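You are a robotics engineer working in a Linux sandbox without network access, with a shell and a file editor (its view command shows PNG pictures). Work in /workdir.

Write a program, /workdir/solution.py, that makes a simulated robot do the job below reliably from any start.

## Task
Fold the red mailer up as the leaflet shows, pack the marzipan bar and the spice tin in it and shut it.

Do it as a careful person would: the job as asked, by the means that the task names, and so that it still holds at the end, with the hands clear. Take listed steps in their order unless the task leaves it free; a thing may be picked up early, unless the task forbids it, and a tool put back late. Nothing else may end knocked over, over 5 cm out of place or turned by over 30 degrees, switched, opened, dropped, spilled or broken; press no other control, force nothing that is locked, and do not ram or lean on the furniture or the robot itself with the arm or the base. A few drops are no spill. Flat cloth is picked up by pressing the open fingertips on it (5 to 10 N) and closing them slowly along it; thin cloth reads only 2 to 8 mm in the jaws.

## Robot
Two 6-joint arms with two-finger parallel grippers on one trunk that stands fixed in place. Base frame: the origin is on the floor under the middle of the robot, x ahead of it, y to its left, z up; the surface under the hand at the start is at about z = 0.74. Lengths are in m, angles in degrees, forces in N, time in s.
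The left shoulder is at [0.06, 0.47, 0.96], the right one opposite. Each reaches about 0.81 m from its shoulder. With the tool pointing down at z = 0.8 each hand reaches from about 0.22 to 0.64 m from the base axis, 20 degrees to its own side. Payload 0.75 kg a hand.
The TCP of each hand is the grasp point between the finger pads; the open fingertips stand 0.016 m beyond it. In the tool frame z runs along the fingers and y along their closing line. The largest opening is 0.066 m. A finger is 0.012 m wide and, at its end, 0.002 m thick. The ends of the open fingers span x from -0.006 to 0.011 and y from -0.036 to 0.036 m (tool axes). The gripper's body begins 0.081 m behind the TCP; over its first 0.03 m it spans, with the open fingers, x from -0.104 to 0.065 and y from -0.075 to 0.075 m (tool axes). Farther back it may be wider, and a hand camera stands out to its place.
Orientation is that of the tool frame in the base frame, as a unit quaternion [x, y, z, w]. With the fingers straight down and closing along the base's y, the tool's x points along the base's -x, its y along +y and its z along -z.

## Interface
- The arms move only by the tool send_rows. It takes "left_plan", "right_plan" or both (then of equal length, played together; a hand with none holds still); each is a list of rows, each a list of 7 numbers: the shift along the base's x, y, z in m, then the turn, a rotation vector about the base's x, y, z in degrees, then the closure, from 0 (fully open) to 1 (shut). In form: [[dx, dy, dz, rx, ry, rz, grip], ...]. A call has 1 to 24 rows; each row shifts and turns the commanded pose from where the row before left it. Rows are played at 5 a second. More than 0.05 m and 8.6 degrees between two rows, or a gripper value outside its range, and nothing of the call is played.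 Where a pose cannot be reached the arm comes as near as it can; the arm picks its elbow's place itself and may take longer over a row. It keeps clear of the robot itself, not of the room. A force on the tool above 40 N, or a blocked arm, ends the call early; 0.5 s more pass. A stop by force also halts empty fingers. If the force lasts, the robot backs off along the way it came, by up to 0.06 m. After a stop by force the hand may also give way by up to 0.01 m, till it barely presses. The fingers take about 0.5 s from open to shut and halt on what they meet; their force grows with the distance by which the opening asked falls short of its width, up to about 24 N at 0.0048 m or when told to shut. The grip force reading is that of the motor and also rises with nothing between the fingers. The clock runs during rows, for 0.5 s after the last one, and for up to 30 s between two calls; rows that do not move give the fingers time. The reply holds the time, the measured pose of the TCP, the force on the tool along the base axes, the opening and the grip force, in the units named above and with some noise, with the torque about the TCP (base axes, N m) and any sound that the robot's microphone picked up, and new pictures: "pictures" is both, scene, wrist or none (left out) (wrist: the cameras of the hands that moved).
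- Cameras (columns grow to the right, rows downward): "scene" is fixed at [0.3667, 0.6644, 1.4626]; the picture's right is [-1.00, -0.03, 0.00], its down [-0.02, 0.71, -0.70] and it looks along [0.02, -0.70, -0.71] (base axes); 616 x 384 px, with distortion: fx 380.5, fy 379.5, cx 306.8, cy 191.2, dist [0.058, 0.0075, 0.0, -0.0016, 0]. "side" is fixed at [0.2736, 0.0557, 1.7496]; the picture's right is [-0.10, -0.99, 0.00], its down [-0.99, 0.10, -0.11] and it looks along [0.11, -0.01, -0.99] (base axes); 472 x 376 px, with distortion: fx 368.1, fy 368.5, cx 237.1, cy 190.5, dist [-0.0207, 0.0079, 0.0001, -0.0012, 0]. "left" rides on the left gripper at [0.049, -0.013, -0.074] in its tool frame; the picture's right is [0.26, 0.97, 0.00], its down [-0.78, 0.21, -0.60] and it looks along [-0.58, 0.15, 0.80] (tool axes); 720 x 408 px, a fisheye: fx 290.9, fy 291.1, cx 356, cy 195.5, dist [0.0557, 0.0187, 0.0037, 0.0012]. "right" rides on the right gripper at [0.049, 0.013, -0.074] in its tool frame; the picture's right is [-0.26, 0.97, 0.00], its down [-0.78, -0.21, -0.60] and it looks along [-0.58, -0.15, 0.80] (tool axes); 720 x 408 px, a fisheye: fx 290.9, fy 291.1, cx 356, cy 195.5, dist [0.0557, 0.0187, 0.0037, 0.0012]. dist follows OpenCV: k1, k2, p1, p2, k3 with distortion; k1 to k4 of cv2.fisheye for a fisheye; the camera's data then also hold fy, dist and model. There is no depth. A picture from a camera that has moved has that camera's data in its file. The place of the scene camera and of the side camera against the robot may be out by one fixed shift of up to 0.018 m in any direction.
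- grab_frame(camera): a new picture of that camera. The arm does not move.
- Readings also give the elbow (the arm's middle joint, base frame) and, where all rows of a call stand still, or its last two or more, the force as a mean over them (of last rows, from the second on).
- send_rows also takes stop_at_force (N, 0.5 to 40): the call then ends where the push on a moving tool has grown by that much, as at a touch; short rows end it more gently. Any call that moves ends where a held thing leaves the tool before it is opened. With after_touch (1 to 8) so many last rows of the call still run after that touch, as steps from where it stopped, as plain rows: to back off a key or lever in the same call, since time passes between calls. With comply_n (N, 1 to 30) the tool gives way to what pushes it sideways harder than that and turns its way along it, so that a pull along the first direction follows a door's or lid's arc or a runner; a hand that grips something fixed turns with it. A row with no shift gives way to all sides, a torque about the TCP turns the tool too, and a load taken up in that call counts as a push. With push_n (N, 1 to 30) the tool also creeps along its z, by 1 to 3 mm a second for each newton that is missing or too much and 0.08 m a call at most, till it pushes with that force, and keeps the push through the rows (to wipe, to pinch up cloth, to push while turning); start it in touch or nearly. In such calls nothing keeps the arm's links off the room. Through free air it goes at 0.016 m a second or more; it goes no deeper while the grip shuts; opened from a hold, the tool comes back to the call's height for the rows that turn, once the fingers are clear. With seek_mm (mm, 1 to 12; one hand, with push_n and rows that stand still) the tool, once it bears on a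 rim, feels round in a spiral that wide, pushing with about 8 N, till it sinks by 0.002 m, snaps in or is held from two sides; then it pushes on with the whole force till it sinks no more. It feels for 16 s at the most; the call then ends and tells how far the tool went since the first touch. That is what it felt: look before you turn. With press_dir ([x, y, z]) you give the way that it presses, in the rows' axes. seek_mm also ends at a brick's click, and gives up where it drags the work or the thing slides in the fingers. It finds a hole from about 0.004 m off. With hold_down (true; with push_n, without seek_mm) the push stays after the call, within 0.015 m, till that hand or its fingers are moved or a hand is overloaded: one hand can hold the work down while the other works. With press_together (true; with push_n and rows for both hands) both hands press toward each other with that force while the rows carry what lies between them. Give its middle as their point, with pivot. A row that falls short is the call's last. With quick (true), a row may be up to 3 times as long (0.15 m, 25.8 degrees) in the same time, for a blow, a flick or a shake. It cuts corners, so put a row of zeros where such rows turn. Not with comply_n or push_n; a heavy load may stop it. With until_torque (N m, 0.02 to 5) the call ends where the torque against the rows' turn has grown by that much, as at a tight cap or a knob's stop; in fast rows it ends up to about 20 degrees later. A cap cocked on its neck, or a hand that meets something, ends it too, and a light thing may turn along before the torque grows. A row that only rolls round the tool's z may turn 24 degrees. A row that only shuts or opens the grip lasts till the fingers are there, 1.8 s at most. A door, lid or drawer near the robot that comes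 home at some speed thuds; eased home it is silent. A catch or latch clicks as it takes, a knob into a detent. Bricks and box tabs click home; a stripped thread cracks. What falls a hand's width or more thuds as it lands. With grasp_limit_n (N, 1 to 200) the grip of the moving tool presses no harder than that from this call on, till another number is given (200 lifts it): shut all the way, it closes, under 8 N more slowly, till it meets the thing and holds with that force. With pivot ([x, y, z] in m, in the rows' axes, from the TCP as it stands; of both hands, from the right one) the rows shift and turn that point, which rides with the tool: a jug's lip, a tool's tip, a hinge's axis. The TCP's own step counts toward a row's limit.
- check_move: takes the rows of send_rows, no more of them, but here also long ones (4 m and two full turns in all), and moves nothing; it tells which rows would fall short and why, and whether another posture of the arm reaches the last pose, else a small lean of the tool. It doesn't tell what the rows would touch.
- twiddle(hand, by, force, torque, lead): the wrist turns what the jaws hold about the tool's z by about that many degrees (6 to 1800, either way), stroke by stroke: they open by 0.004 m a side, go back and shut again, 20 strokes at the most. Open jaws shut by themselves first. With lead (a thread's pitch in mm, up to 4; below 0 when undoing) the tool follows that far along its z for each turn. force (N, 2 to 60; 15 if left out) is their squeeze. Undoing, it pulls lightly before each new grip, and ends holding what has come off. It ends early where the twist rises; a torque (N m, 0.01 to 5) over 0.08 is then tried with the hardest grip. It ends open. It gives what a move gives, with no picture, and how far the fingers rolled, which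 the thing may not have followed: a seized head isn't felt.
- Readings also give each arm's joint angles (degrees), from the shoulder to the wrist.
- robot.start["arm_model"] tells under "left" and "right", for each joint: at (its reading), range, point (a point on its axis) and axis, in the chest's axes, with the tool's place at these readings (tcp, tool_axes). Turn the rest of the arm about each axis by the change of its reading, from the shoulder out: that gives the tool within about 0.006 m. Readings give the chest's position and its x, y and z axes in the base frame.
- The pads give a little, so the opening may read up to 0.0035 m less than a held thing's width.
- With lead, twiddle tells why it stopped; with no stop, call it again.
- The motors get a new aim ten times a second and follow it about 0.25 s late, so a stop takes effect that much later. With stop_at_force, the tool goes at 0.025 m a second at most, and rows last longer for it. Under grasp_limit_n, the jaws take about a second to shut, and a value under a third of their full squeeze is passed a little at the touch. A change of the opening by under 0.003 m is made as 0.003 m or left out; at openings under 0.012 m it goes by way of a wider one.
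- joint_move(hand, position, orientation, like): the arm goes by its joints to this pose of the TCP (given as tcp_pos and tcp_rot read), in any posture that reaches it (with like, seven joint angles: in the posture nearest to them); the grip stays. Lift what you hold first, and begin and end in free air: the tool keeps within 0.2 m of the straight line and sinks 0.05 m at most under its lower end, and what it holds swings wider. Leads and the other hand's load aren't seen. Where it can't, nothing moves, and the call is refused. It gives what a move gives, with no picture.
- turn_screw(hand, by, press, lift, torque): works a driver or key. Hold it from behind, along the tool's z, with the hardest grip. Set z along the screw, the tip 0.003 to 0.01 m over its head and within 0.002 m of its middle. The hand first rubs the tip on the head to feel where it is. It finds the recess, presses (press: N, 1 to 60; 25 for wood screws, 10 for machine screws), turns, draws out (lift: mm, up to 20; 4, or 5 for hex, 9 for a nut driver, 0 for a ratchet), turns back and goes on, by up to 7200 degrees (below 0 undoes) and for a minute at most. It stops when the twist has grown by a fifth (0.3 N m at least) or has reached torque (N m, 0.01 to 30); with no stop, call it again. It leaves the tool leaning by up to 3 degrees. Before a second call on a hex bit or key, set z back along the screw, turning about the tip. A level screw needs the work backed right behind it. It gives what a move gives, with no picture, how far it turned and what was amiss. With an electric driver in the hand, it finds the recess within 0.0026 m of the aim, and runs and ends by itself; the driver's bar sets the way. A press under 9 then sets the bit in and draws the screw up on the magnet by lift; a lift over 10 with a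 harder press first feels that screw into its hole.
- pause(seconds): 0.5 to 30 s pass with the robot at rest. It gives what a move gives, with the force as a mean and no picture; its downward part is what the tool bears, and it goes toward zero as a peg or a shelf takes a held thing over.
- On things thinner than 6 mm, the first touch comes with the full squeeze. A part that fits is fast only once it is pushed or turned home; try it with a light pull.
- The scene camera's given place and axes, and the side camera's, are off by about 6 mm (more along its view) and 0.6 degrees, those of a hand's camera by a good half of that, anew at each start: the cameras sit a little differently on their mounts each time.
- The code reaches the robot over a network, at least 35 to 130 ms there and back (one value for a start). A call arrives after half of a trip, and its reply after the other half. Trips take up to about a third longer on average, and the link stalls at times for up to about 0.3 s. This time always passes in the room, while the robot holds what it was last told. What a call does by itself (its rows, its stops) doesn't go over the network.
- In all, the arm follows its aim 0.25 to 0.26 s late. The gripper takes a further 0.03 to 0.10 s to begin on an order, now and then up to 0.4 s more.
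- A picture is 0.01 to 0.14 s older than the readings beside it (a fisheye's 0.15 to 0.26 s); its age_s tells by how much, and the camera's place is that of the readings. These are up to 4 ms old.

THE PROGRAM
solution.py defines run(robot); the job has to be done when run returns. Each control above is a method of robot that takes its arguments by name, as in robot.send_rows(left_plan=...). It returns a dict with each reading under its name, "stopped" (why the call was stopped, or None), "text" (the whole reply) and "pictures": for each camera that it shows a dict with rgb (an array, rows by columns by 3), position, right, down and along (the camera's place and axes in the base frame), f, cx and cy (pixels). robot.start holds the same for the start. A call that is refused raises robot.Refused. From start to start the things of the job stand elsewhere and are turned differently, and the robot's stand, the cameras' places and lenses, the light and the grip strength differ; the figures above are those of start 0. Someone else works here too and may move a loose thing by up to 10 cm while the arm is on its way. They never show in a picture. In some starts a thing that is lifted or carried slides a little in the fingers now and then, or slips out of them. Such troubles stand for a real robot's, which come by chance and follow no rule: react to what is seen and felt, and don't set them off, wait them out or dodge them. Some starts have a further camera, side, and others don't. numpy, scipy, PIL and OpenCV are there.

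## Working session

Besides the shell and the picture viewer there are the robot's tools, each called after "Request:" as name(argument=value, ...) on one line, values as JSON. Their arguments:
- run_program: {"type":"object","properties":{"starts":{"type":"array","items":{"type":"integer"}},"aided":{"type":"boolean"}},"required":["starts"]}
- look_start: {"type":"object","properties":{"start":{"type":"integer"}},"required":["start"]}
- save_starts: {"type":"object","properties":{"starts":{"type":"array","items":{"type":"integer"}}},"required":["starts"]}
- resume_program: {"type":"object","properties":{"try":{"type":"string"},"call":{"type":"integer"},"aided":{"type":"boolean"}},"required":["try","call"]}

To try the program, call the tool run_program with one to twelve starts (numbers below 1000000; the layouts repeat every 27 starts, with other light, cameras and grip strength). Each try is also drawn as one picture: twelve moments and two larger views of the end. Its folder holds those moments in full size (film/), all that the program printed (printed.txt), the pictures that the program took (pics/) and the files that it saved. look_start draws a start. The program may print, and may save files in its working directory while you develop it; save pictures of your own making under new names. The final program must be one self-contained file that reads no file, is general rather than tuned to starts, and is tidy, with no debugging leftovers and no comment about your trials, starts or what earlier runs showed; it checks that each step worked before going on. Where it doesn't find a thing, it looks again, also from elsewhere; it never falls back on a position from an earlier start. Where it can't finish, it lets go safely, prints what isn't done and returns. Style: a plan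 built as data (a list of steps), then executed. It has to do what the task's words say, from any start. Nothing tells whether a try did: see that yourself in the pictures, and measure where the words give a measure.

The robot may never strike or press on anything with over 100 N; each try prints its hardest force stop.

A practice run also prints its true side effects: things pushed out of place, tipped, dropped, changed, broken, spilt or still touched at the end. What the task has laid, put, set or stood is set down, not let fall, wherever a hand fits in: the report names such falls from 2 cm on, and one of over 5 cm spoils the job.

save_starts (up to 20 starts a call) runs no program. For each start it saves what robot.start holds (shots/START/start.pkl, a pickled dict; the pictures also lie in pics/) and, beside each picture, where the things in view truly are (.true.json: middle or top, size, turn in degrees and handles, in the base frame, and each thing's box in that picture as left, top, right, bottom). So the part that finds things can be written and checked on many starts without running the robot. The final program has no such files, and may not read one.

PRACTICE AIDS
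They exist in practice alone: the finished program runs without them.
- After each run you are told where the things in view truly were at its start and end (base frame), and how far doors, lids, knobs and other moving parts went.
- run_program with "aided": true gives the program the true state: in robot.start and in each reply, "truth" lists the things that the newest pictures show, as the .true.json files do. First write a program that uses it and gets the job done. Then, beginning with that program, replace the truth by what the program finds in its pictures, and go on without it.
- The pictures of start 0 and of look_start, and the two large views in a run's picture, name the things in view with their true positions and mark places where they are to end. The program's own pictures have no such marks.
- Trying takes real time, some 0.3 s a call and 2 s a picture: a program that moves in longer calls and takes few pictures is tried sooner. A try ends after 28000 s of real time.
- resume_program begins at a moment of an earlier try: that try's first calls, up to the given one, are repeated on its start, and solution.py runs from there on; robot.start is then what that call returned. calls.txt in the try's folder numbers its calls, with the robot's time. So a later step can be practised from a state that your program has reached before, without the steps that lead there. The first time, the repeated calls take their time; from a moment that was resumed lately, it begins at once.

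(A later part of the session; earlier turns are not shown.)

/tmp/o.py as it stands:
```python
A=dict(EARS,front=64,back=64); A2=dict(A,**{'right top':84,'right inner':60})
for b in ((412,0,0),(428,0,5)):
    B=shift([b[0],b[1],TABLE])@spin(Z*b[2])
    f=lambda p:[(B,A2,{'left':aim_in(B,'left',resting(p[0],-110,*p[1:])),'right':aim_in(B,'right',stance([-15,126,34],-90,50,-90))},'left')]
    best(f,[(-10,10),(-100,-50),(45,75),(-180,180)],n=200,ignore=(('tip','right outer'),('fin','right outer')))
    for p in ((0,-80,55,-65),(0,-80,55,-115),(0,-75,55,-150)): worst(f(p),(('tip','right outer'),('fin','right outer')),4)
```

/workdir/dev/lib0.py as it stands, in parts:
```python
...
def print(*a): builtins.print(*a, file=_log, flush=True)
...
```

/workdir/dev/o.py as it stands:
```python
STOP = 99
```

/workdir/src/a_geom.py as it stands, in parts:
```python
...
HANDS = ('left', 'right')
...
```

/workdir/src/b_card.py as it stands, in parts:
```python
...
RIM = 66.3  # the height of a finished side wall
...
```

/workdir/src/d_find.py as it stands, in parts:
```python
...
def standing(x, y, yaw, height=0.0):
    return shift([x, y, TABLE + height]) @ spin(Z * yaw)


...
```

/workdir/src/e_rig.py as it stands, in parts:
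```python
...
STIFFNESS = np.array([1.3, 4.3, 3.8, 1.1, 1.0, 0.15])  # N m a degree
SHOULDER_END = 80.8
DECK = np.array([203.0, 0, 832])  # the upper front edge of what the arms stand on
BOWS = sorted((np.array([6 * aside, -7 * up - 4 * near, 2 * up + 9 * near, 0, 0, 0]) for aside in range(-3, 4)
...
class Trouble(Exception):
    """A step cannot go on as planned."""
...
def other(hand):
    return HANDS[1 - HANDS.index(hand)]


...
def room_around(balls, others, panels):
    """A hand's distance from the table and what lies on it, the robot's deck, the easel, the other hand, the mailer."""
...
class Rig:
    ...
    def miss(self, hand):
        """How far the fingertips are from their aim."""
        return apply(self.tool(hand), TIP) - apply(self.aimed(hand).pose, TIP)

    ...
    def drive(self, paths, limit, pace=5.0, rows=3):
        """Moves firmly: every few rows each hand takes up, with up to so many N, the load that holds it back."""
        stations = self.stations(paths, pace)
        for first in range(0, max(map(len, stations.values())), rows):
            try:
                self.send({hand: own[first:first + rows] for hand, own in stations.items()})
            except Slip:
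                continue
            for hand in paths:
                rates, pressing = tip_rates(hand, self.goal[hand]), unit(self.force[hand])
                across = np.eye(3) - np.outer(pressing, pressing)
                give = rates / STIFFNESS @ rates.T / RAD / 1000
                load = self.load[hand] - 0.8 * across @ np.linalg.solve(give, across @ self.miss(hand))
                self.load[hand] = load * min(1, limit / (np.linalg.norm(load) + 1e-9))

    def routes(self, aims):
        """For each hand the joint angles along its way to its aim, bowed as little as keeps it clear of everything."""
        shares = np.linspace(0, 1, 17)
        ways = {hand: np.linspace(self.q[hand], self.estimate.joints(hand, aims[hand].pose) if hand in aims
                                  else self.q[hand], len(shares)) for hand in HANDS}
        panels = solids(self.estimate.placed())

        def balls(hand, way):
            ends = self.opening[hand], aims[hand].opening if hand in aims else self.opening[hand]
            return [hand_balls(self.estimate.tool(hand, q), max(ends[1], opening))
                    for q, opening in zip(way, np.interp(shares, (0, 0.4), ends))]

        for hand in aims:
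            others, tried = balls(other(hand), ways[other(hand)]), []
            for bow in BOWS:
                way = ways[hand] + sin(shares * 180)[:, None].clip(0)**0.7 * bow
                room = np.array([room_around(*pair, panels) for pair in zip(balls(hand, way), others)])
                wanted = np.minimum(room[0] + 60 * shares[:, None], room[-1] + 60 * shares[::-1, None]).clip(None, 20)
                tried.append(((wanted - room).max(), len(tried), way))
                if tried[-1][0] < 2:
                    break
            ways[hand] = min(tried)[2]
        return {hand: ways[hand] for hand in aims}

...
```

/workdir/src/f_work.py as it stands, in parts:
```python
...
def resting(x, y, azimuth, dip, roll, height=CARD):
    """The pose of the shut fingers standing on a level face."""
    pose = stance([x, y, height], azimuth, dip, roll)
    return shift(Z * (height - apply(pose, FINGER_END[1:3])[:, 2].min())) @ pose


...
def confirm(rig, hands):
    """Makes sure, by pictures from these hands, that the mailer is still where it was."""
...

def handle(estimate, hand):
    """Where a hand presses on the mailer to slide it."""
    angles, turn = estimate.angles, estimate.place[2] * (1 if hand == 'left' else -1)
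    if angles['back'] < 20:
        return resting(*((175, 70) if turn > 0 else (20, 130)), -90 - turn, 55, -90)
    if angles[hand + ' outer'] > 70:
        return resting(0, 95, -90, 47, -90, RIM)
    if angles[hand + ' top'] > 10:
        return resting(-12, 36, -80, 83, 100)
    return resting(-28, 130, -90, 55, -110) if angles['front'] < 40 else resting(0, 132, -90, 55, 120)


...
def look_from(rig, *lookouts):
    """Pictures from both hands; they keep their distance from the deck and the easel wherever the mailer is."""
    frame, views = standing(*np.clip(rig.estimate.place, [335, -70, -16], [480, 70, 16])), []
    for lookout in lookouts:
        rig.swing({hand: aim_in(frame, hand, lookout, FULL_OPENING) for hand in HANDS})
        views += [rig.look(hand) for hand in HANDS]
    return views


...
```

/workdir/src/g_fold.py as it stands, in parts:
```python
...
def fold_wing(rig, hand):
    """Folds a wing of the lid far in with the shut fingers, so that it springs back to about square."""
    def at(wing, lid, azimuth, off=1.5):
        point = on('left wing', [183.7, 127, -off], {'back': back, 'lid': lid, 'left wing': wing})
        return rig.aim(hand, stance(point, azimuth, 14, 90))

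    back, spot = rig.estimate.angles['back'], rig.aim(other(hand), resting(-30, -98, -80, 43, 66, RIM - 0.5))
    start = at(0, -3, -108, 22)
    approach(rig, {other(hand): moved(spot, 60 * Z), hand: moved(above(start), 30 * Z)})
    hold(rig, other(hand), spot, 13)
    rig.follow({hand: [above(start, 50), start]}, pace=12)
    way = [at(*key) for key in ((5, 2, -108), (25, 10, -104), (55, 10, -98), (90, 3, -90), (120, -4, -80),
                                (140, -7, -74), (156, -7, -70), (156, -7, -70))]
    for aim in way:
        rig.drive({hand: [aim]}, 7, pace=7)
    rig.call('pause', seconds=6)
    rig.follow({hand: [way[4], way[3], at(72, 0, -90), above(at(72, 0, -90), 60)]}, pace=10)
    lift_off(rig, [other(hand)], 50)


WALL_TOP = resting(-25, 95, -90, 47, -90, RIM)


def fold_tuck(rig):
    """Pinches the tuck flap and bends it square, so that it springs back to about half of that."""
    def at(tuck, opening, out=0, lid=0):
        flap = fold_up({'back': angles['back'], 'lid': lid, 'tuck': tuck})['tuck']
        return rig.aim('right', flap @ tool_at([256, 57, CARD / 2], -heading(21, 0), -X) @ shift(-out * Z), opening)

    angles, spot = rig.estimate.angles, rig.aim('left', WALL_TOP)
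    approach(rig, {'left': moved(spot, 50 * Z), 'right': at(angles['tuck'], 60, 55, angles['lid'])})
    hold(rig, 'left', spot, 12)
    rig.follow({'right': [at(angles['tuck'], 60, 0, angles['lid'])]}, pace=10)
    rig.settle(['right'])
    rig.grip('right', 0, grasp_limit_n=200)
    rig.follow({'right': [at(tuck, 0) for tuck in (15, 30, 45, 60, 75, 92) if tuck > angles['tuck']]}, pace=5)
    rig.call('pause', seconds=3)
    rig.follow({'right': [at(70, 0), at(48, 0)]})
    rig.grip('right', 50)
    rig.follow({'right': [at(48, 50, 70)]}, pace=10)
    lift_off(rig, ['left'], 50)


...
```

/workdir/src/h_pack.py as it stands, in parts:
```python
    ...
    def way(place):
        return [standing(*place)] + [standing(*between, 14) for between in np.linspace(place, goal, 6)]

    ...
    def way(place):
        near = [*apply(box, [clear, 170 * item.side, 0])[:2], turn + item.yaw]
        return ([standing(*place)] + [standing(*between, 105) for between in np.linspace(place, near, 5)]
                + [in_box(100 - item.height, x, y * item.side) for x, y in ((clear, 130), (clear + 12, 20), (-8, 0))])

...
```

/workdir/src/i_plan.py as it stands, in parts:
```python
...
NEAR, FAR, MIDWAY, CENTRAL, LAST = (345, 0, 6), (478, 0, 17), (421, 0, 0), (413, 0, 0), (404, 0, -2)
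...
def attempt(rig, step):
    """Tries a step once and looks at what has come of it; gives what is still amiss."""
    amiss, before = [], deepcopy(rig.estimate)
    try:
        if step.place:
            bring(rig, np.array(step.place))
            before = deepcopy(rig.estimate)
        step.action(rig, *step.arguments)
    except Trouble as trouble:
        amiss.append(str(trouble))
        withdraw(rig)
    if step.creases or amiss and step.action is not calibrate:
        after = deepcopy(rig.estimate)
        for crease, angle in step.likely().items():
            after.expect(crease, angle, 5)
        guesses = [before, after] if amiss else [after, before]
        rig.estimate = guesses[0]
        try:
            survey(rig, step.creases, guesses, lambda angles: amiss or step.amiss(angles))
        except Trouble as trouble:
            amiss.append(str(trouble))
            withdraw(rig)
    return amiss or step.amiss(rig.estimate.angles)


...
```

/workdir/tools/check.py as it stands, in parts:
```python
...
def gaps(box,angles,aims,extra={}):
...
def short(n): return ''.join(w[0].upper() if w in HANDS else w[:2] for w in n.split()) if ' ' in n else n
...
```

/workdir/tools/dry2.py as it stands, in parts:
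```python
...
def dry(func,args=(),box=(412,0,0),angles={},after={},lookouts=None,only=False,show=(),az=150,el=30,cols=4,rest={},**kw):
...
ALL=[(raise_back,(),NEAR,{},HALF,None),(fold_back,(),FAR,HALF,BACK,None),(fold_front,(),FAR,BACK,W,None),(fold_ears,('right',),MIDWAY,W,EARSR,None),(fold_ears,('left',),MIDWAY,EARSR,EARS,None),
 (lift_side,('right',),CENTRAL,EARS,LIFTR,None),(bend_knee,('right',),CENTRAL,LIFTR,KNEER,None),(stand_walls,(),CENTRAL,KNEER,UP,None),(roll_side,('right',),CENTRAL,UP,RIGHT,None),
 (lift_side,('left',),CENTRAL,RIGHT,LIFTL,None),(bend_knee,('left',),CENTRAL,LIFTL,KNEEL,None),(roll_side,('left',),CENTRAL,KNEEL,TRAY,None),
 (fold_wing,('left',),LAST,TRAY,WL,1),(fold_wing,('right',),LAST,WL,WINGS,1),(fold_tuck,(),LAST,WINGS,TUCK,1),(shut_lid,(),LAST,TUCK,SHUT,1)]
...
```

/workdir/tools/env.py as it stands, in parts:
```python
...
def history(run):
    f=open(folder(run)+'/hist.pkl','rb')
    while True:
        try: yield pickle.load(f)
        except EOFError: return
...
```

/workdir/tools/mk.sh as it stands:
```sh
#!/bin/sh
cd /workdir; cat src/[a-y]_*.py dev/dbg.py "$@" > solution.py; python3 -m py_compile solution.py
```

```bash
cd /workdir; sed -n 70,140p tools/dry2.py; cat tools/check.py | head -60; grep -c "left the tool" runs/06[027]_start*/log.txt runs/062_start*/printed.txt 2>/dev/null | grep -v ":0"; cat runs/062_start*/printed.txt | sort | uniq -c
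```

```text
    if out or not r.only: print(head,' | '.join(out))
def dry(func,args=(),box=(412,0,0),angles={},after={},lookouts=None,only=False,show=(),az=150,el=30,cols=4,rest={},**kw):
    r=Dry(box,angles); r.only=only; r.rest=dict(dict(back=50,front=0,ear=92,wing=0),**rest); vars(r).update(kw)
    look_from(r,PROFILE)
    func(r,*args)
    for k,v in after.items(): r.estimate.expect(k,v,1)
    look_from(r,OVERHEAD,PROFILE)
    if lookouts: look_from(r,HIGH,ASIDE,OVERHEAD)
    tell(r,'%s%s %s:'%(func.__name__,[a for a in args if isinstance(a,str)],tuple(int(v) for v in box)))
    if show: sheet([render(*r.moments[i-1],az=az,el=el,tag=str(i)) for i in show],cols)
    return r
HALF={'back':51,'left wing':14}; BACK=dict(HALF,back=87); W=dict(HALF,back=72,front=83); EARSR=dict(W,**{'right back ear':97,'right front ear':97},back=70,front=71)
EARS=dict(EARSR,**{'left back ear':97,'left front ear':97})
def side(h,o,t,i): return {h+' outer':o,h+' top':t,h+' inner':i}
def locked(h): return dict(side(h,90,82,98),**{h+' back ear':90,h+' front ear':90},back=88,front=88)
LIFTR=dict(EARS,**side('right',14,24,4)); KNEER=dict(EARS,**side('right',10,63,2)); UP=dict(KNEER,back=88,front=85); RIGHT=dict(UP,**locked('right'))
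LIFTL=dict(RIGHT,**side('left',14,24,4)); KNEEL=dict(RIGHT,**side('left',10,63,2)); TRAY=dict(RIGHT,**locked('left')); WL=dict(TRAY,**{'left wing':94}); WINGS=dict(WL,**{'right wing':94}); TUCK=dict(WINGS,tuck=49); SHUT=dict(TUCK,lid=91,tuck=88)
ALL=[(raise_back,(),NEAR,{},HALF,None),(fold_back,(),FAR,HALF,BACK,None),(fold_front,(),FAR,BACK,W,None),(fold_ears,('right',),MIDWAY,W,EARSR,None),(fold_ears,('left',),MIDWAY,EARSR,EARS,None),
 (lift_side,('right',),CENTRAL,EARS,LIFTR,None),(bend_knee,('right',),CENTRAL,LIFTR,KNEER,None),(stand_walls,(),CENTRAL,KNEER,UP,None),(roll_side,('right',),CENTRAL,UP,RIGHT,None),
 (lift_side,('left',),CENTRAL,RIGHT,LIFTL,None),(bend_knee,('left',),CENTRAL,LIFTL,KNEEL,None),(roll_side,('left',),CENTRAL,KNEEL,TRAY,None),
 (fold_wing,('left',),LAST,TRAY,WL,1),(fold_wing,('right',),LAST,WL,WINGS,1),(fold_tuck,(),LAST,WINGS,TUCK,1),(shut_lid,(),LAST,TUCK,SHUT,1)]
def glance(*a): pass
_lock=lock_side
def lock_side(*a):
    with suppress(Trouble): _lock(*a)
exec(sys.argv[1])
exec(open('/workdir/tools/env.py').read())
from scipy.spatial import cKDTree
def hull(lo, hi, step):
    """lo/hi: (z, x0, x1, y0, y1) -> surface points, faces"""
    P=[]; n=max(2,int(abs(hi[0]-lo[0])/step)+1)
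    for i,t in enumerate(np.linspace(0,1,n)):
        z,x0,x1,y0,y1=np.array(lo)*(1-t)+np.array(hi)*t
        xs=np.linspace(x0,x1,max(2,int(abs(x1-x0)/step)+1)); ys=np.linspace(y0,y1,max(2,int(abs(y1-y0)/step)+1))
        P+=[(x,y,z) for a,x in enumerate(xs) for b,y in enumerate(ys) if i in (0,n-1) or a in (0,len(xs)-1) or b in (0,len(ys)-1)]
    c=lambda s:[(s[1],s[3],s[0]),(s[2],s[3],s[0]),(s[2],s[4],s[0]),(s[1],s[4],s[0])]
    A,B=c(lo),c(hi)
    return np.array(P), np.array([A,B]+[[A[i],A[(i+1)%4],B[(i+1)%4],B[i]] for i in range(4)],float)
_H={}
def hand_parts(hand,w):
    key=(hand,round(w))
    if key not in _H:
        cy=-13 if hand=='left' else 13; w=w/2; D={}
        for s,n in ((1,'+'),(-1,'-')):
            D['tip'+n]=hull((16,-1,9.3,s*w,s*(w+1.5)),(6,-5,11,s*(w+.5),s*(w+5.5)),2)
            D['fing'+n]=hull((6,-5,11,s*(w+.5),s*(w+5.5)),(-55,-30,25,s*(w+4),s*(w+27)),3)
            D['base'+n]=hull((-55,-30,25,s*(w+4),s*(w+27)),(-81,-25,25,s*(w+4),s*(w+30)),4)
        D['rail']=hull((-81,-30,30,-75,75),(-120,-30,30,-75,75),4); D['eye']=hull((-70,30,65,cy-16,cy+16),(-105,30,65,cy-16,cy+16),4)
        D['d405']=hull((-85,-104,-55,-21,21),(-140,-104,-30,-21,21),4); D['wrist']=hull((-120,-35,35,-35,35),(-225,-35,35,-35,35),6)
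        _H[key]=D
    return _H[key]
def gaps(box,angles,aims,extra={}):
    poses={n:inverse(box@p) for n,p in fold_up(angles).items()}; out={}; W={}
    for h,a in aims.items():
        W[h]={k:apply(a.pose,v[0]) for k,v in hand_parts(h,a.opening).items()}
        q=backward(h,a.pose); pts=forward(h,q)[2]; d=unit(pts[3]-pts[2]); e1=unit(np.cross(d,Z)); e2=np.cross(d,e1)
        W[h]['arm']=np.array([pts[3]-d*t+28*(e1*cos(b)+e2*sin(b)) for t in range(0,300,15) for b in range(0,360,45)])
        for k,P in W[h].items():
            out[h[0],k,'table']=P[:,2].min()-TABLE; out[h[0],k,'platform']=np.maximum(P[:,0]-203,P[:,2]-832).min()
            L=apply(inverse(extra.get('leaflet',shift([645,0,740]))),P); out[h[0],k,'leaflet']=np.max([-(L[:,0]*cos(20)-L[:,2]*sin(20)),abs(L[:,1])-170,L[:,2]-240],0).min()
            for n,p in PANELS.items(): out[h[0],k,n]=(apply(poses[n],P)@p.normals.T-p.limits).max(1).min()
    if len(W)==2: out['hands','','']=cKDTree(np.vstack(list(W['left'].values()))).query(np.vstack(list(W['right'].values()))[::3])[0].min()-15
    return out
def short(n): return ''.join(w[0].upper() if w in HANDS else w[:2] for w in n.split()) if ' ' in n else n
def report(tag,box,angles,aims,limit=5,extra={},quiet=False):
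    g=gaps(box,angles,aims,extra); s=tag
    for h,a in aims.items():
        d=np.linalg.norm(a.pose[:3,3]-WRIST*a.pose[:3,2]-SHOULDER[h]); q=backward(h,a.pose)
        s+=' | %s %d%s %s'%(h[0],d,'!!' if d>590 or q[4]<12 or q[4]>120 or abs(q[5])>168 or abs(q[3])>168 or q[1]>79 else '',' '.join('%d'%x for x in q[[1,3,4,5]]))
    t=' '.join('%s:%s/%s=%d'%(k[0],k[1],short(k[2]),round(v+15*(k[0]=='hands'))) for k,v in g.items() if v<(limit if not k[1].startswith('fing') else 0.5) and (not k[1].startswith('tip') or v<-1 and k[2]!='table' and 0))
    if t or '!!' in s or not quiet: print(s,'|',t)
def render(box,angles,aims,az=-140,el=30,scale=1.15,size=(400,330),tag=''):
    F=[]
    for n,p in fold_up(angles).items(): F.append((apply(box@p,np.c_[PANELS[n].corners,np.full(len(PANELS[n].corners),1.4)]),(70,70,220)))
    for h,a in aims.items():
        for k,v in hand_parts(h,a.opening).items(): F+=[(apply(a.pose,f),(90,200,90) if k=='eye' else (200,160,100) if h=='left' else (150,150,150)) for f in v[1]]
    look=-heading(az,-el); r=unit(np.cross(look,Z)); d=np.cross(look,r); c=apply(box,[0,0,70]); im=np.full((size[1],size[0],3),255,np.uint8); zb=np.full(im.shape[:2],1e9)
    yy,xx=np.mgrid[:size[1],:size[0]]; scale*=0.7
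    for P,col in F:
        U=np.c_[(P-c)@r*scale+size[0]/2,(P-c)@d*scale+size[1]/2]; m=np.zeros(zb.shape,np.uint8); I=np.round(U).astype(np.int32); cv2.fillPoly(m,[I],1); cv2.polylines(m,[I],True,2)
        k=np.linalg.lstsq(np.c_[U,np.ones(len(U))],(P-c)@look,rcond=None)[0]; z=np.clip(k[0]*xx+k[1]*yy+k[2],((P-c)@look).min(),((P-c)@look).max()); v=(m>0)&(z<zb+0.3)
        n=unit(np.cross(P[1]-P[0],P[2]-P[1])); im[v]=np.array(col)*(0.6+0.4*abs(n@unit([.3,.5,.8]))); im[v&(m==2)]=0; zb[v]=z[v]
    cv2.putText(im,tag,(4,16),0,0.5,(0,0,0),1); return im
def sided(h,pose): return pose if h=='left' else MIRROR@pose@MIRROR
def posed(point,az,dip,roll,part=TIP): return tool_at(point,heading(az,dip),spin(heading(az,dip)*roll)[:3,:3]@heading(az,dip+90),part)
def margin(box,angles,aims,ignore=(),who=None):
runs/060_start32/log.txt:1
runs/060_start33/log.txt:1
runs/060_start34/log.txt:1
runs/060_start35/log.txt:3
runs/060_start36/log.txt:1
runs/060_start39/log.txt:1
runs/060_start41/log.txt:1
runs/067_start1011/log.txt:1
runs/067_start1018/log.txt:2
      1 Not done: pack the marzipan bar, fold the left wing in, fold the right wing in, bend the tuck flap, shut the lid
     11 The mailer is folded, packed and shut.
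      5 pack the marzipan bar: the marzipan bar is not where it was
```

```bash
cd /workdir; cp -r src backup/src_ctx14_before; cat > /tmp/t.py <<'E'
src=open('/workdir/src/g_fold.py').read()
import re
def variant(name,a,b):
    s=re.search(r'def %s\(.*?\n\n\n'%name,src+'\n\n\n',re.S).group(0); assert a in s; exec(s.replace(a,b),globals())
def clear(r,hand):
    best={}
    for m in r.moments[2:-2]:
        for k,v in gaps(*m).items():
            if (k[0]==hand and k[1][:3]!='tip' and k[2] not in('table','platform','leaflet') and not(k[1][:3]=='fin' and k[2].split()[-1] in('top','outer','inner','ear'))) or k[0]=='hands':
                v+=15*(k[0]=='hands'); best[k]=min(best.get(k,99),v)
    print('    ',[('%s/%s'%(k[1],short(k[2]) if k[2] else 'hands'),round(v,1)) for k,v in sorted(best.items(),key=lambda kv:kv[1])[:5]])
for dip,roll in ((43,66),(48,66),(52,66),(48,50)):
    print(dip,roll); variant('fold_wing','-98, -80, 43, 66','-99.3, -80, %s, %s'%(dip,roll))
    for f,a,pl,A,B,lo in ALL[12:14]: clear(dry(f,a,pl,A,B),other(a[0])[0])
for dip in (47,54,58):
    print(dip); WALL_TOP=resting(-25,94.5,-90,dip,-90,RIM)
    for f,a,pl,A,B,lo in ALL[14:]: clear(dry(f,a,pl,A,B),'l')
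E
time python3 tools/dry2.py "exec(open('/tmp/t.py').read())" 2>&1 | cut -c1-260 | sed 's/np.float64//g'; for s in 32 33 34 35 36 39 41; do grep -B30 "left the tool" runs/060_start$s/log.txt | grep "STEP\|left the tool" | grep -B1 "left the tool" | cut -c1-60; done
```

```text
43 66
fold_wing['left'] (404, 0, -2): 
     [('rail/front', (11.6)), ('fing+/front', (12.2)), ('rail/Lwi', (14.7)), ('fing-/front', (17.7)), ('fing-/Lwi', (19.7))]
fold_wing['right'] (404, 0, -2): 
     [('rail/front', (11.6)), ('fing-/front', (12.2)), ('rail/Rwi', (14.7)), ('fing+/front', (17.7)), ('fing+/Rwi', (19.7))]
48 66
fold_wing['left'] (404, 0, -2): 
     [('rail/front', (11.6)), ('fing+/front', (12.2)), ('rail/Lwi', (14.7)), ('fing-/front', (17.7)), ('fing-/Lwi', (19.7))]
fold_wing['right'] (404, 0, -2): 
     [('rail/front', (11.6)), ('fing-/front', (12.2)), ('rail/Rwi', (14.7)), ('fing+/front', (17.7)), ('fing+/Rwi', (19.7))]
52 66
fold_wing['left'] (404, 0, -2): 
     [('rail/front', (11.6)), ('fing+/front', (12.2)), ('rail/Lwi', (14.7)), ('fing-/front', (17.7)), ('fing-/Lwi', (19.7))]
fold_wing['right'] (404, 0, -2): 
     [('rail/front', (11.6)), ('fing-/front', (12.2)), ('rail/Rwi', (14.7)), ('fing+/front', (17.7)), ('fing+/Rwi', (19.7))]
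48 50
fold_wing['left'] (404, 0, -2): 
     [('rail/front', (11.6)), ('fing+/front', (12.2)), ('rail/Lwi', (14.7)), ('fing-/front', (17.7)), ('fing-/Lwi', (19.7))]
fold_wing['right'] (404, 0, -2): 
     [('rail/front', (11.6)), ('fing-/front', (12.2)), ('rail/Rwi', (14.7)), ('fing+/front', (17.7)), ('fing+/Rwi', (19.7))]
47
fold_tuck[] (404, 0, -2): 
     [('fing-/Lwi', (19.1)), ('fing+/front', (21.8)), ('fing+/Lwi', (22.0)), ('fing-/front', (22.5)), ('rail/tuck', (27.3))]
shut_lid[] (404, 0, -2): 
     [('fing-/Lwi', (9.1)), ('fing-/lid', (9.8)), ('fing+/Lwi', (12.8)), ('fing+/lid', (14.2)), ('fing-/tuck', (17.3))]
54
fold_tuck[] (404, 0, -2): 
     [('rail/tuck', (14.2)), ('fing-/Lwi', (17.8)), ('fing+/Lwi', (21.4)), ('fing+/front', (21.9)), ('fing-/front', (22.8))]
shut_lid[] (404, 0, -2): 
     [('fing-/Lwi', (7.7)), ('fing-/lid', (8.4)), ('rail/tuck', (11.2)), ('fing+/Lwi', (11.9)), ('fing+/lid', (13.3))]
58
fold_tuck[] (404, 0, -2): 
     [('rail/tuck', (8.6)), ('fing-/Lwi', (16.4)), ('fing+/Lwi', (20.9)), ('rail/Lwi', (21.6)), ('fing+/front', (22.2))]
shut_lid[] (404, 0, -2): 
     [('rail/tuck', (5.9)), ('fing-/Lwi', (6.9)), ('fing-/lid', (7.6)), ('fing+/Lwi', (11.3)), ('fing+/lid', (12.7))]
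STEP 14 roll the left side in and lock it call 495 t 942.0
   TEXT 517 stopped in row 3 (left hand): the held thing lef
STEP 14 roll the left side in and lock it call 503 t 926.7
   TEXT 528 stopped in row 3 (left hand): the held thing lef
STEP 20 shut the lid call 739 t 1366.4
   TEXT 756 stopped in row 3 (right hand): the held thing le
STEP 14 roll the left side in and lock it call 484 t 887.0
   TEXT 508 stopped in row 3 (left hand): the held thing lef
--
STEP 20 shut the lid call 691 t 1283.0
   TEXT 711 stopped in row 3 (right hand): the held thing le
   TEXT 713 stopped in row 3 (right hand): the held thing le
STEP 20 shut the lid call 732 t 1397.8
   TEXT 755 stopped in row 3 (right hand): the held thing le
STEP 14 roll the left side in and lock it call 503 t 959.9
   TEXT 529 stopped in row 3 (left hand): the held thing lef
STEP 14 roll the left side in and lock it call 524 t 968.9
   TEXT 546 stopped in row 3 (left hand): the held thing lef
real	0m43.540s
user	0m43.621s
sys	0m0.064s
```

```bash
cd /workdir; python3 - <<'E'
s=open('/tmp/t.py').read()
s=s[:s.index('for dip in (47')].replace("clear(dry(f,a,pl,A,B),other(a[0])[0])","clear(dry(fold_wing,a,pl,A,B),other(a[0])[0])").replace('ALL[12:14]','ALL[12:13]').replace('(52,66),(48,50)','(52,66),(48,50),(54,75),(50,58)')
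open('/tmp/t.py','w').write(s)
E
time python3 tools/dry2.py "exec(open('/tmp/t.py').read())" 2>&1 | cut -c1-260 | sed 's/np.float64//g'
```

```text
43 66
fold_wing['left'] (404, 0, -2): 
     [('rail/front', (11.6)), ('fing+/front', (12.2)), ('rail/Lwi', (15.0)), ('fing-/front', (17.7)), ('fing-/Lwi', (18.4))]
48 66
fold_wing['left'] (404, 0, -2): 
     [('fing+/front', (13.2)), ('rail/Lwi', (15.0)), ('fing-/Lwi', (16.9)), ('fing-/front', (18.0)), ('base-/Lwi', (20.2))]
52 66
fold_wing['left'] (404, 0, -2): 
     [('fing+/front', (13.9)), ('rail/Lwi', (13.9)), ('/hands', (15.3)), ('fing-/Lwi', (15.4)), ('base-/Lwi', (17.3))]
48 50
fold_wing['left'] (404, 0, -2): 
     [('rail/Lwi', (9.8)), ('rail/lid', (11.7)), ('rail/tuck', (11.7)), ('fing+/front', (14.6)), ('/hands', (17.1))]
54 75
fold_wing['left'] (404, 0, -2): 
     [('/hands', (12.4)), ('fing+/front', (12.6)), ('fing-/Lwi', (14.3)), ('rail/Lwi', (15.6)), ('base-/Lwi', (15.7))]
50 58
fold_wing['left'] (404, 0, -2): 
     [('rail/Lwi', (11.9)), ('fing+/front', (14.3)), ('rail/lid', (15.1)), ('rail/tuck', (15.1)), ('/hands', (15.8))]
real	0m18.786s
user	0m18.916s
sys	0m0.064s
```

```bash
cd /workdir; python3 - <<'E'
import re
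def sub(f,a,b,n=1):
    s=open(f).read(); assert s.count(a)==n,(f,a,s.count(a)); open(f,'w').write(s.replace(a,b))
sub('src/g_fold.py','resting(-30, -98, -80, 43, 66, RIM - 0.5)','resting(-30, -99.3, -80, 49, 62, RIM - 0.5)')
sub('src/g_fold.py','WALL_TOP = resting(-25, 95, -90, 47, -90, RIM)\n\n\n','')
sub('src/f_work.py','''def handle(estimate, hand):''','''WALL_TOP = resting(-25, 94.5, -90, 55, -90, RIM)  # steep, since a flatter fingertip can hook into the card


def handle(estimate, hand):''')
sub('src/f_work.py','return resting(0, 95, -90, 47, -90, RIM)','return WALL_TOP')
sub('src/e_rig.py','''            except Slip:
                continue
''','''            except Slip:
                continue
            if self.holder and self.miss(self.holder)[2] < -9:
                raise Trouble('the holding finger has slipped off')
''')
sub('src/e_rig.py','''                room = np.array([room_around(*pair''','''                way[:, 2] = np.minimum(way[:, 2], max(ELBOW_END, *ways[hand][:, 2]))
                room = np.array([room_around(*pair''')
sub('src/e_rig.py','SHOULDER_END = 80.8\n','SHOULDER_END, ELBOW_END = 80.8, 150\n')
sub('src/i_plan.py','''    try:
        if step.place:
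''','''    try:
        if rig.failures and step.action is not calibrate:
            confirm(rig, HANDS)
        if step.place:
''')
sub('src/f_work.py','''    frame, views = standing(*np.clip(rig.estimate.place, [335, -70, -16], [480, 70, 16])), []
''','''    turn = np.interp(rig.estimate.place[0], (340, 420), (7, 16))
    frame, views = standing(*np.clip(rig.estimate.place, [340, -70, -turn], [480, 70, turn])), []
''')
E
cat > /tmp/t2.py <<'E'
exec(open('/tmp/t.py').read().split('for dip,roll')[0])
for name in ('RIGHT','LIFTL','KNEEL','TRAY','WL','WINGS','TUCK'):
    A=globals()[name]
    for a,b in (((425,5,3),LAST),((390,-20,-12),CENTRAL)):
        print(name,end=' '); r=dry(drag,(np.array(b),),a,A,A); clear(r,'r')
for f,a,pl,A,B,lo in ALL[12:]:
    for d in ((0,0,0),(10,13,4),(-10,-13,-4),(10,-13,-4),(-10,13,4)):
        dry(f,a,np.add(pl,d),A,B)
E
time python3 tools/dry2.py "exec(open('/tmp/t2.py').read())" 2>&1 | cut -c1-200 | sed 's/np.float64//g'
python3 - <<'E'
exec(open('/workdir/tools/env.py').read())
worst={}
for d in sorted(glob.glob('/workdir/runs/060_start*')+glob.glob('/workdir/runs/067_start*')):
    run=os.path.basename(d).replace('_start','_')
    for n,k,step,where,tips,place,c,r in history(run):
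        names=[w.split(':')[0] for w in where]
        if 'drive' in names and 'drag' not in names:
            for h in HANDS:
                if c[h][2][2]<-9: worst[step]=min(worst.get(step,(0,)),(round((tips[h][0]-tips[h][1])[2],1),run,n,h))
print(*worst.items(),sep='\n')
E
```

```text
RIGHT drag[] (425, 5, 3): r:d405/Rwi 3..3 @17
     [('d405/Rwi', (2.7)), ('fing-/front', (9.9)), ('fing+/front', (10.5)), ('d405/lid', (38.2)), ('wrist/Rwi', (39.7))]
RIGHT drag[] (390, -20, -12): r:d405/Rwi 0..2 @10-12 | SWING l:eye/Lwi 7..10 @19
     [('d405/Rwi', (0.4)), ('fing-/Rwi', (11.3)), ('base-/Rwi', (11.3)), ('fing+/Rwi', (11.9)), ('base+/Rwi', (11.9))]
LIFTL drag[] (425, 5, 3): SWING l:tip+/front 11..11 @2 | SWING l:tip-/front 10..10 @2 | r:d405/Rwi 3..3 @17
     [('d405/Rwi', (2.7)), ('fing-/front', (9.9)), ('fing+/front', (10.5)), ('d405/lid', (38.2)), ('wrist/Rwi', (39.7))]
LIFTL drag[] (390, -20, -12): r:d405/Rwi 0..2 @10-12 | l:eye/Lwi -1..3 @11-16 | l:eye/lid -0..1 @12-16 | SWING l:tip-/front 11..11 @19
     [('d405/Rwi', (0.4)), ('fing-/Rwi', (11.3)), ('base-/Rwi', (11.3)), ('fing+/Rwi', (11.9)), ('base+/Rwi', (11.9))]
KNEEL drag[] (425, 5, 3): SWING l:tip+/front 11..11 @2 | SWING l:tip-/front 10..10 @2 | r:d405/Rwi 3..3 @17
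     [('d405/Rwi', (2.7)), ('fing-/front', (9.9)), ('fing+/front', (10.5)), ('d405/lid', (38.2)), ('wrist/Rwi', (39.7))]
KNEEL drag[] (390, -20, -12): r:d405/Rwi 0..2 @10-12 | l:eye/Lwi -1..3 @11-16 | l:eye/lid -0..1 @12-16 | SWING l:tip-/front 11..11 @19
     [('d405/Rwi', (0.4)), ('fing-/Rwi', (11.3)), ('base-/Rwi', (11.3)), ('fing+/Rwi', (11.9)), ('base+/Rwi', (11.9))]
TRAY drag[] (425, 5, 3): r:d405/Rwi 3..3 @17
     [('d405/Rwi', (2.7)), ('fing-/front', (9.9)), ('fing+/front', (10.5)), ('d405/lid', (38.2)), ('wrist/Rwi', (39.7))]
TRAY drag[] (390, -20, -12): r:d405/Rwi 0..2 @10-12 | l:d405/Lwi 0..0 @17
     [('d405/Rwi', (0.4)), ('fing-/Rwi', (11.3)), ('base-/Rwi', (11.3)), ('fing+/Rwi', (11.9)), ('base+/Rwi', (11.9))]
WL drag[] (425, 5, 3): r:d405/Rwi 3..3 @17
     [('d405/Rwi', (2.7)), ('fing-/front', (9.9)), ('fing+/front', (10.5)), ('d405/lid', (38.2)), ('wrist/Rwi', (39.7))]
WL drag[] (390, -20, -12): r:d405/Rwi 0..2 @10-12
     [('d405/Rwi', (0.4)), ('fing-/Rwi', (11.3)), ('base-/Rwi', (11.3)), ('fing+/Rwi', (11.9)), ('base+/Rwi', (11.9))]
WINGS drag[] (425, 5, 3): 
     [('fing-/front', (9.9)), ('fing+/front', (10.5)), ('fing+/Rwi', (15.9)), ('fing-/Rwi', (20.1)), ('rail/Rwi', (21.9))]
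WINGS drag[] (390, -20, -12): 
     [('fing+/Rwi', (-1.4)), ('fing-/Rwi', (2.6)), ('base+/Rwi', (4.4)), ('rail/Rwi', (6.9)), ('base+/lid', (12.2))]
TUCK drag[] (425, 5, 3): 
     [('fing-/front', (9.9)), ('fing+/front', (10.5)), ('fing+/Rwi', (15.9)), ('rail/tuck', (16.8)), ('fing-/Rwi', (20.1))]
TUCK drag[] (390, -20, -12): r:rail/tuck -1..-1 @12-16
     [('fing+/Rwi', (-1.4)), ('rail/tuck', (-1.4)), ('fing-/Rwi', (2.6)), ('base+/Rwi', (4.4)), ('rail/Rwi', (6.9))]
fold_wing['left'] (404, 0, -2): 
fold_wing['left'] (414, 13, 2): 
fold_wing['left'] (394, -13, -6): 
fold_wing['left'] (414, -13, -6): 
fold_wing['left'] (394, 13, 2): 
fold_wing['right'] (404, 0, -2): 
fold_wing['right'] (414, 13, 2): 
fold_wing['right'] (394, -13, -6): 
fold_wing['right'] (414, -13, -6): 
fold_wing['right'] (394, 13, 2): 
fold_tuck[] (404, 0, -2): 
fold_tuck[] (414, 13, 2): r:reach 593..595 @2-10
fold_tuck[] (394, -13, -6): 
fold_tuck[] (414, -13, -6): 
fold_tuck[] (394, 13, 2): 
shut_lid[] (404, 0, -2): 
shut_lid[] (414, 13, 2): 
shut_lid[] (394, -13, -6): r:roll4 167..169 @20/88/64/116-21
shut_lid[] (414, -13, -6): 
shut_lid[] (394, 13, 2): 
('raise the back wall', (np.float64(-0.7), '060_32', 88, 'right'))
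('fold the back wall up', (np.float64(-1.3), '060_32', 141, 'right'))
('fold the front wall up', (np.float64(-0.4), '060_41', 199, 'left'))
('fold the right ears in', (np.float64(-1.1), '060_41', 243, 'left'))
('fold the left ears in', (np.float64(-1.5), '067_1011', 324, 'right'))
('lift the right side', (np.float64(-1.8), '067_1064', 346, 'left'))
('roll the right side in and lock it', (np.float64(-1.4), '060_41', 403, 'left'))
('lift the left side', (np.float64(-2.2), '060_32', 460, 'right'))
('roll the left side in and lock it', (np.float64(-1.5), '060_40', 514, 'right'))
('fold the left wing in', (np.float64(-34.1), '067_1052', 651, 'right'))
('fold the right wing in', (np.float64(-4.4), '060_38', 635, 'left'))
('shut the lid', (np.float64(-2.6), '060_41', 723, 'left'))
real	1m20.399s
user	1m20.467s
sys	0m0.122s
```

```bash
cd /workdir; python3 - <<'E'
def sub(f,a,b,n=1):
    s=open(f).read(); assert s.count(a)==n,(f,a,s.count(a)); open(f,'w').write(s.replace(a,b))
line='WALL_TOP = resting(-25, 94.5, -90, 55, -90, RIM)  # steep, since a flatter fingertip can hook into the card\n\n\n'
sub('src/f_work.py',line,'')
sub('src/f_work.py','return WALL_TOP','return resting(0, 95, -90, 47, -90, RIM)')
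sub('src/g_fold.py','def fold_tuck(rig):',line+'def fold_tuck(rig):')
E
diff -r backup/src_ctx14_before src; cat > /tmp/t3.py <<'E'
for f,a,pl,A,B,lo in ALL: dry(f,a,pl,A,B,lo)
E
time python3 tools/dry2.py "exec(open('/tmp/t3.py').read())" 2>&1 | cut -c1-220
tools/mk.sh dev/o.py
```

```text
diff -r backup/src_ctx14_before/e_rig.py src/e_rig.py
7c7
< SHOULDER_END = 80.8
---
> SHOULDER_END, ELBOW_END = 80.8, 150
218a219,220
>             if self.holder and self.miss(self.holder)[2] < -9:
>                 raise Trouble('the holding finger has slipped off')
241a244
>                 way[:, 2] = np.minimum(way[:, 2], max(ELBOW_END, *ways[hand][:, 2]))
diff -r backup/src_ctx14_before/f_work.py src/f_work.py
148c148,149
<     frame, views = standing(*np.clip(rig.estimate.place, [335, -70, -16], [480, 70, 16])), []
---
>     turn = np.interp(rig.estimate.place[0], (340, 420), (7, 16))
>     frame, views = standing(*np.clip(rig.estimate.place, [340, -70, -turn], [480, 70, turn])), []
diff -r backup/src_ctx14_before/g_fold.py src/g_fold.py
292c292
<     back, spot = rig.estimate.angles['back'], rig.aim(other(hand), resting(-30, -98, -80, 43, 66, RIM - 0.5))
---
>     back, spot = rig.estimate.angles['back'], rig.aim(other(hand), resting(-30, -99.3, -80, 49, 62, RIM - 0.5))
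306c306
< WALL_TOP = resting(-25, 95, -90, 47, -90, RIM)
---
> WALL_TOP = resting(-25, 94.5, -90, 55, -90, RIM)  # steep, since a flatter fingertip can hook into the card
diff -r backup/src_ctx14_before/i_plan.py src/i_plan.py
76a77,78
>         if rig.failures and step.action is not calibrate:
>             confirm(rig, HANDS)
raise_back[] (345, 0, 6): 
fold_back[] (478, 0, 17): r:rail/tuck -1..-1 @36/143-40
fold_front[] (478, 0, 17): l:base/tuck -1..-1 @5-8 | l:rail/tuck -1..-1 @5-8 | l:base/lid -1..-0 @6-7 | hands:/ -10..-10 @10 | l:eye/Lwi 0..2 @12-36
fold_ears['right'] (421, 0, 0): 
fold_ears['left'] (421, 0, 0): 
lift_side['right'] (413, 0, 0): l:base/tuck -1..-1 @6-7
Traceback (most recent call last):
  File "/workdir/tools/dry2.py", line 95, in <module>
    exec(sys.argv[1])
    ~~~~^^^^^^^^^^^^^
  File "<string>", line 1, in <module>
  File "<string>", line 1, in <module>
  File "/workdir/tools/dry2.py", line 74, in dry
    func(r,*args)
    ~~~~^^^^^^^^^
  File "/workdir/src/g_fold.py", line 202, in bend_knee
    raise Trouble('the fingers have not found the inner wall')
Trouble: the fingers have not found the inner wall
real	0m21.632s
user	0m21.773s
sys	0m0.060s
```

Request:
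run_program(starts=[1050,1052,1018,1026,1027,1028,1031,1033,1035,1039,1043,1047], aided=true)

```text
start 1050: the program ran to its end; ended at 1412 s after 741 calls; force stops 0; side effects: none; picture: runs/068_start1050/film.png
truly, at the start (base frame, m): red mailer middle [0.298, -0.027, 0.741], turned -99.0 degrees; marzipan bar middle [0.441, 0.357, 0.749], turned 18.0 degrees; red mailer inside top [0.302, -0.028, 0.743], turned -99.0 degrees; spice tin middle [0.348, -0.334, 0.749], turned -141.0 degrees; red mailer right back ear middle [0.365, -0.159, 0.741], turned to 0.0 degrees (shut 90.0, open 0.0); red mailer right outer wall middle [0.278, -0.156, 0.741], turned to -0.0 degrees (shut 90.0, open 0.0); red mailer right wall top middle [0.273, -0.19, 0.741], turned to 0.0 degrees (shut 90.0, open 0.0); red mailer back wall middle [0.385, -0.041, 0.741], turned to -0.0 degrees (shut 90.0, open 0.0); red mailer right inner wall middle [0.267, -0.224, 0.741], turned to 0.0 degrees (shut 90.0, open 0.0); red mailer right lid wing middle [0.454, -0.163, 0.741], turned to 0.0 degrees (shut 90.0, open 0.0); red mailer right front ear middle [0.194, -0.132, 0.741], turned to -0.0 degrees (shut 90.0, open 0.0); red mailer left wall top middle [0.324, 0.136, 0.741], turned to 0.0 degrees (shut 90.0, open 0.0); red mailer left inner wall middle [0.329, 0.169, 0.741], turned to 0.0 degrees (shut 90.0, open 0.0); red mailer left outer wall middle [0.318, 0.101, 0.741], turned to -0.0 degrees (shut 90.0, open 0.0); red mailer lid middle [0.471, -0.054, 0.741], turned to -0.0 degrees (shut 90.0, open 0.0); red mailer front wall middle [0.212, -0.014, 0.741], turned to 0.0 degrees (shut 90.0, open 0.0)
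truly, at the end (base frame, m): red mailer middle [0.405, -0.003, 0.741], turned -90.0 degrees; marzipan bar middle [0.412, -0.005, 0.77], turned 90.0 degrees; red mailer inside top [0.409, -0.003, 0.743], turned -90.0 degrees; red mailer left wall top middle [0.406, 0.092, 0.804], turned to 94.1 degrees (shut 90.0, open 0.0); red mailer right wall top middle [0.405, -0.098, 0.804], turned to 93.8 degrees (shut 90.0, open 0.0); red mailer left outer wall middle [0.406, 0.096, 0.773], turned to 89.6 degrees (shut 90.0, open 0.0); red mailer right outer wall middle [0.405, -0.101, 0.773], turned to 89.6 degrees (shut 90.0, open 0.0); red mailer right front ear middle [0.373, -0.098, 0.772], turned to 89.5 degrees (shut 90.0, open 0.0); red mailer left back ear middle [0.437, 0.092, 0.771], turned to 89.5 degrees (shut 90.0, open 0.0); red mailer left front ear middle [0.374, 0.092, 0.772], turned to 89.5 degrees (shut 90.0, open 0.0); red mailer left inner wall middle [0.406, 0.089, 0.773], turned to 85.2 degrees (shut 90.0, open 0.0); red mailer right inner wall middle [0.405, -0.094, 0.773], turned to 85.6 degrees (shut 90.0, open 0.0); red mailer right back ear middle [0.436, -0.098, 0.771], turned to 89.5 degrees (shut 90.0, open 0.0); red mailer left lid wing middle [0.407, 0.082, 0.779], turned to 94.7 degrees (shut 90.0, open 0.0); red mailer right lid wing middle [0.406, -0.088, 0.779], turned to 94.1 degrees (shut 90.0, open 0.0); red mailer lid middle [0.406, -0.003, 0.802], turned to 91.4 degrees (shut 90.0, open 0.0)
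truly, parts that move: red mailer right back ear turns from 90 (shut) to 0 (open) degrees: 0 at the start, -8.9 to 164.2 on the way, 89.5 at the end; red mailer right outer wall turns from 90 (shut) to 0 (open) degrees: -0 at the start, -0 to 90.8 on the way, 89.6 at the end; red mailer right wall top turns from 90 (shut) to 0 (open) degrees: 0 at the start, 0 to 104.2 on the way, 93.8 at the end; red mailer back wall turns from 90 (shut) to 0 (open) degrees: -0 at the start, -0 to 145.6 on the way, 91.2 at the end; red mailer right inner wall turns from 90 (shut) to 0 (open) degrees: 0 at the start, 0 to 110.2 on the way, 85.6 at the end; red mailer right lid wing turns from 90 (shut) to 0 (open) degrees: 0 at the start, 0 to 159.7 on the way, 94.1 at the end; red mailer right front ear turns from 90 (shut) to 0 (open) degrees: -0 at the start, -19.1 to 160.3 on the way, 89.5 at the end; red mailer left wall top turns from 90 (shut) to 0 (open) degrees: 0 at the start, 0 to 104.1 on the way, 94.1 at the end
The mailer is folded, packed and shut.

start 1052: the program ran to its end; ended at 1421 s after 751 calls; force stops 0; side effects: none; picture: runs/068_start1052/film.png
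truly, at the start (base frame, m): red mailer middle [0.324, 0.055, 0.741], turned -115.0 degrees; marzipan bar middle [0.284, 0.278, 0.749], turned 22.0 degrees; red mailer inside top [0.327, 0.053, 0.743], turned -115.0 degrees; spice tin middle [0.494, -0.298, 0.749], turned 164.0 degrees; red mailer left outer wall middle [0.379, 0.173, 0.741], turned to -0.0 degrees (shut 90.0, open 0.0); red mailer left wall top middle [0.394, 0.204, 0.741], turned to 0.0 degrees (shut 90.0, open 0.0); red mailer left inner wall middle [0.408, 0.235, 0.741], turned to 0.0 degrees (shut 90.0, open 0.0); red mailer left back ear middle [0.453, 0.127, 0.741], turned to 0.0 degrees (shut 90.0, open 0.0); red mailer left front ear middle [0.296, 0.2, 0.741], turned to -0.0 degrees (shut 90.0, open 0.0); red mailer back wall middle [0.403, 0.017, 0.741], turned to -0.0 degrees (shut 90.0, open 0.0); red mailer front wall middle [0.244, 0.092, 0.741], turned to 0.0 degrees (shut 90.0, open 0.0); red mailer right back ear middle [0.351, -0.09, 0.741], turned to 0.0 degrees (shut 90.0, open 0.0); red mailer left lid wing middle [0.529, 0.08, 0.741], turned to 0.0 degrees (shut 90.0, open 0.0); red mailer right wall top middle [0.253, -0.094, 0.741], turned to 0.0 degrees (shut 90.0, open 0.0); red mailer right inner wall middle [0.239, -0.125, 0.741], turned to 0.0 degrees (shut 90.0, open 0.0); red mailer right outer wall middle [0.268, -0.063, 0.741], turned to -0.0 degrees (shut 90.0, open 0.0)
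truly, at the end (base frame, m): red mailer middle [0.416, 0.007, 0.741], turned -88.0 degrees; marzipan bar middle [0.421, 0.008, 0.77], turned -88.0 degrees; red mailer inside top [0.42, 0.007, 0.743], turned -88.0 degrees; spice tin middle [0.417, 0.004, 0.752], turned 2.0 degrees; red mailer right wall top middle [0.419, -0.088, 0.804], turned to 93.7 degrees (shut 90.0, open 0.0); red mailer left wall top middle [0.412, 0.102, 0.804], turned to 93.3 degrees (shut 90.0, open 0.0); red mailer right outer wall middle [0.419, -0.091, 0.773], turned to 89.6 degrees (shut 90.0, open 0.0); red mailer left outer wall middle [0.412, 0.106, 0.773], turned to 89.6 degrees (shut 90.0, open 0.0); red mailer right front ear middle [0.387, -0.089, 0.772], turned to 89.8 degrees (shut 90.0, open 0.0); red mailer left front ear middle [0.38, 0.101, 0.772], turned to 89.6 degrees (shut 90.0, open 0.0); red mailer right inner wall middle [0.419, -0.084, 0.773], turned to 85.9 degrees (shut 90.0, open 0.0); red mailer right back ear middle [0.45, -0.087, 0.771], turned to 89.9 degrees (shut 90.0, open 0.0); red mailer left back ear middle [0.443, 0.103, 0.771], turned to 89.6 degrees (shut 90.0, open 0.0); red mailer left inner wall middle [0.412, 0.098, 0.773], turned to 86.0 degrees (shut 90.0, open 0.0); red mailer right lid wing middle [0.42, -0.079, 0.779], turned to 93.2 degrees (shut 90.0, open 0.0); red mailer left lid wing middle [0.413, 0.092, 0.779], turned to 94.9 degrees (shut 90.0, open 0.0)
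truly, parts that move: red mailer left outer wall turns from 90 (shut) to 0 (open) degrees: -0 at the start, -0.1 to 90.5 on the way, 89.6 at the end; red mailer left wall top turns from 90 (shut) to 0 (open) degrees: 0 at the start, 0 to 105.3 on the way, 93.3 at the end; red mailer left inner wall turns from 90 (shut) to 0 (open) degrees: 0 at the start, -0.1 to 111.2 on the way, 86 at the end; red mailer left back ear turns from 90 (shut) to 0 (open) degrees: 0 at the start, -24.2 to 164.4 on the way, 89.6 at the end; red mailer left front ear turns from 90 (shut) to 0 (open) degrees: -0 at the start, -13.8 to 165.2 on the way, 89.6 at the end; red mailer back wall turns from 90 (shut) to 0 (open) degrees: -0 at the start, -0 to 146.5 on the way, 91.2 at the end; red mailer front wall turns from 90 (shut) to 0 (open) degrees: 0 at the start, 0 to 141.6 on the way, 89.4 at the end; red mailer right back ear turns from 90 (shut) to 0 (open) degrees: 0 at the start, -10.4 to 163.4 on the way, 89.9 at the end
The mailer is folded, packed and shut.

start 1018: the program ran to its end; ended at 1359 s after 732 calls; force stops 0; side effects: none; picture: runs/068_start1018/film.png
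truly, at the start (base frame, m): red mailer middle [0.322, 0.05, 0.741], turned -81.0 degrees; marzipan bar middle [0.379, 0.379, 0.749], turned -18.0 degrees; red mailer inside top [0.326, 0.05, 0.743], turned -81.0 degrees; spice tin middle [0.38, -0.367, 0.749], turned -171.0 degrees; red mailer right outer wall middle [0.342, -0.079, 0.741], turned to -0.0 degrees (shut 90.0, open 0.0); red mailer right wall top middle [0.348, -0.113, 0.741], turned to 0.0 degrees (shut 90.0, open 0.0); red mailer right inner wall middle [0.353, -0.147, 0.741], turned to 0.0 degrees (shut 90.0, open 0.0); red mailer right front ear middle [0.255, -0.083, 0.741], turned to -0.0 degrees (shut 90.0, open 0.0); red mailer right back ear middle [0.426, -0.055, 0.741], turned to 0.0 degrees (shut 90.0, open 0.0); red mailer left outer wall middle [0.301, 0.178, 0.741], turned to -0.0 degrees (shut 90.0, open 0.0); red mailer left wall top middle [0.295, 0.212, 0.741], turned to 0.0 degrees (shut 90.0, open 0.0); red mailer left back ear middle [0.388, 0.182, 0.741], turned to 0.0 degrees (shut 90.0, open 0.0); red mailer left inner wall middle [0.29, 0.246, 0.741], turned to 0.0 degrees (shut 90.0, open 0.0); red mailer front wall middle [0.235, 0.036, 0.741], turned to 0.0 degrees (shut 90.0, open 0.0); red mailer left front ear middle [0.217, 0.154, 0.741], turned to -0.0 degrees (shut 90.0, open 0.0); red mailer back wall middle [0.409, 0.064, 0.741], turned to -0.0 degrees (shut 90.0, open 0.0)
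truly, at the end (base frame, m): red mailer middle [0.404, -0.006, 0.741], turned -92.0 degrees; marzipan bar middle [0.41, -0.005, 0.77], turned -92.0 degrees; red mailer inside top [0.408, -0.006, 0.743], turned -92.0 degrees; spice tin middle [0.407, -0.009, 0.752], turned -2.0 degrees; red mailer right wall top middle [0.4, -0.101, 0.804], turned to 94.4 degrees (shut 90.0, open 0.0); red mailer left wall top middle [0.407, 0.089, 0.804], turned to 93.4 degrees (shut 90.0, open 0.0); red mailer right outer wall middle [0.4, -0.104, 0.773], turned to 89.6 degrees (shut 90.0, open 0.0); red mailer left outer wall middle [0.407, 0.093, 0.773], turned to 89.6 degrees (shut 90.0, open 0.0); red mailer right back ear middle [0.431, -0.102, 0.771], turned to 89.5 degrees (shut 90.0, open 0.0); red mailer left front ear middle [0.375, 0.09, 0.772], turned to 89.5 degrees (shut 90.0, open 0.0); red mailer right front ear middle [0.369, -0.1, 0.772], turned to 89.5 degrees (shut 90.0, open 0.0); red mailer right inner wall middle [0.401, -0.097, 0.773], turned to 85.3 degrees (shut 90.0, open 0.0); red mailer left inner wall middle [0.406, 0.086, 0.773], turned to 85.9 degrees (shut 90.0, open 0.0); red mailer left back ear middle [0.438, 0.088, 0.771], turned to 89.5 degrees (shut 90.0, open 0.0); red mailer right lid wing middle [0.402, -0.092, 0.779], turned to 93.0 degrees (shut 90.0, open 0.0); red mailer left lid wing middle [0.408, 0.081, 0.779], turned to 90.0 degrees (shut 90.0, open 0.0)
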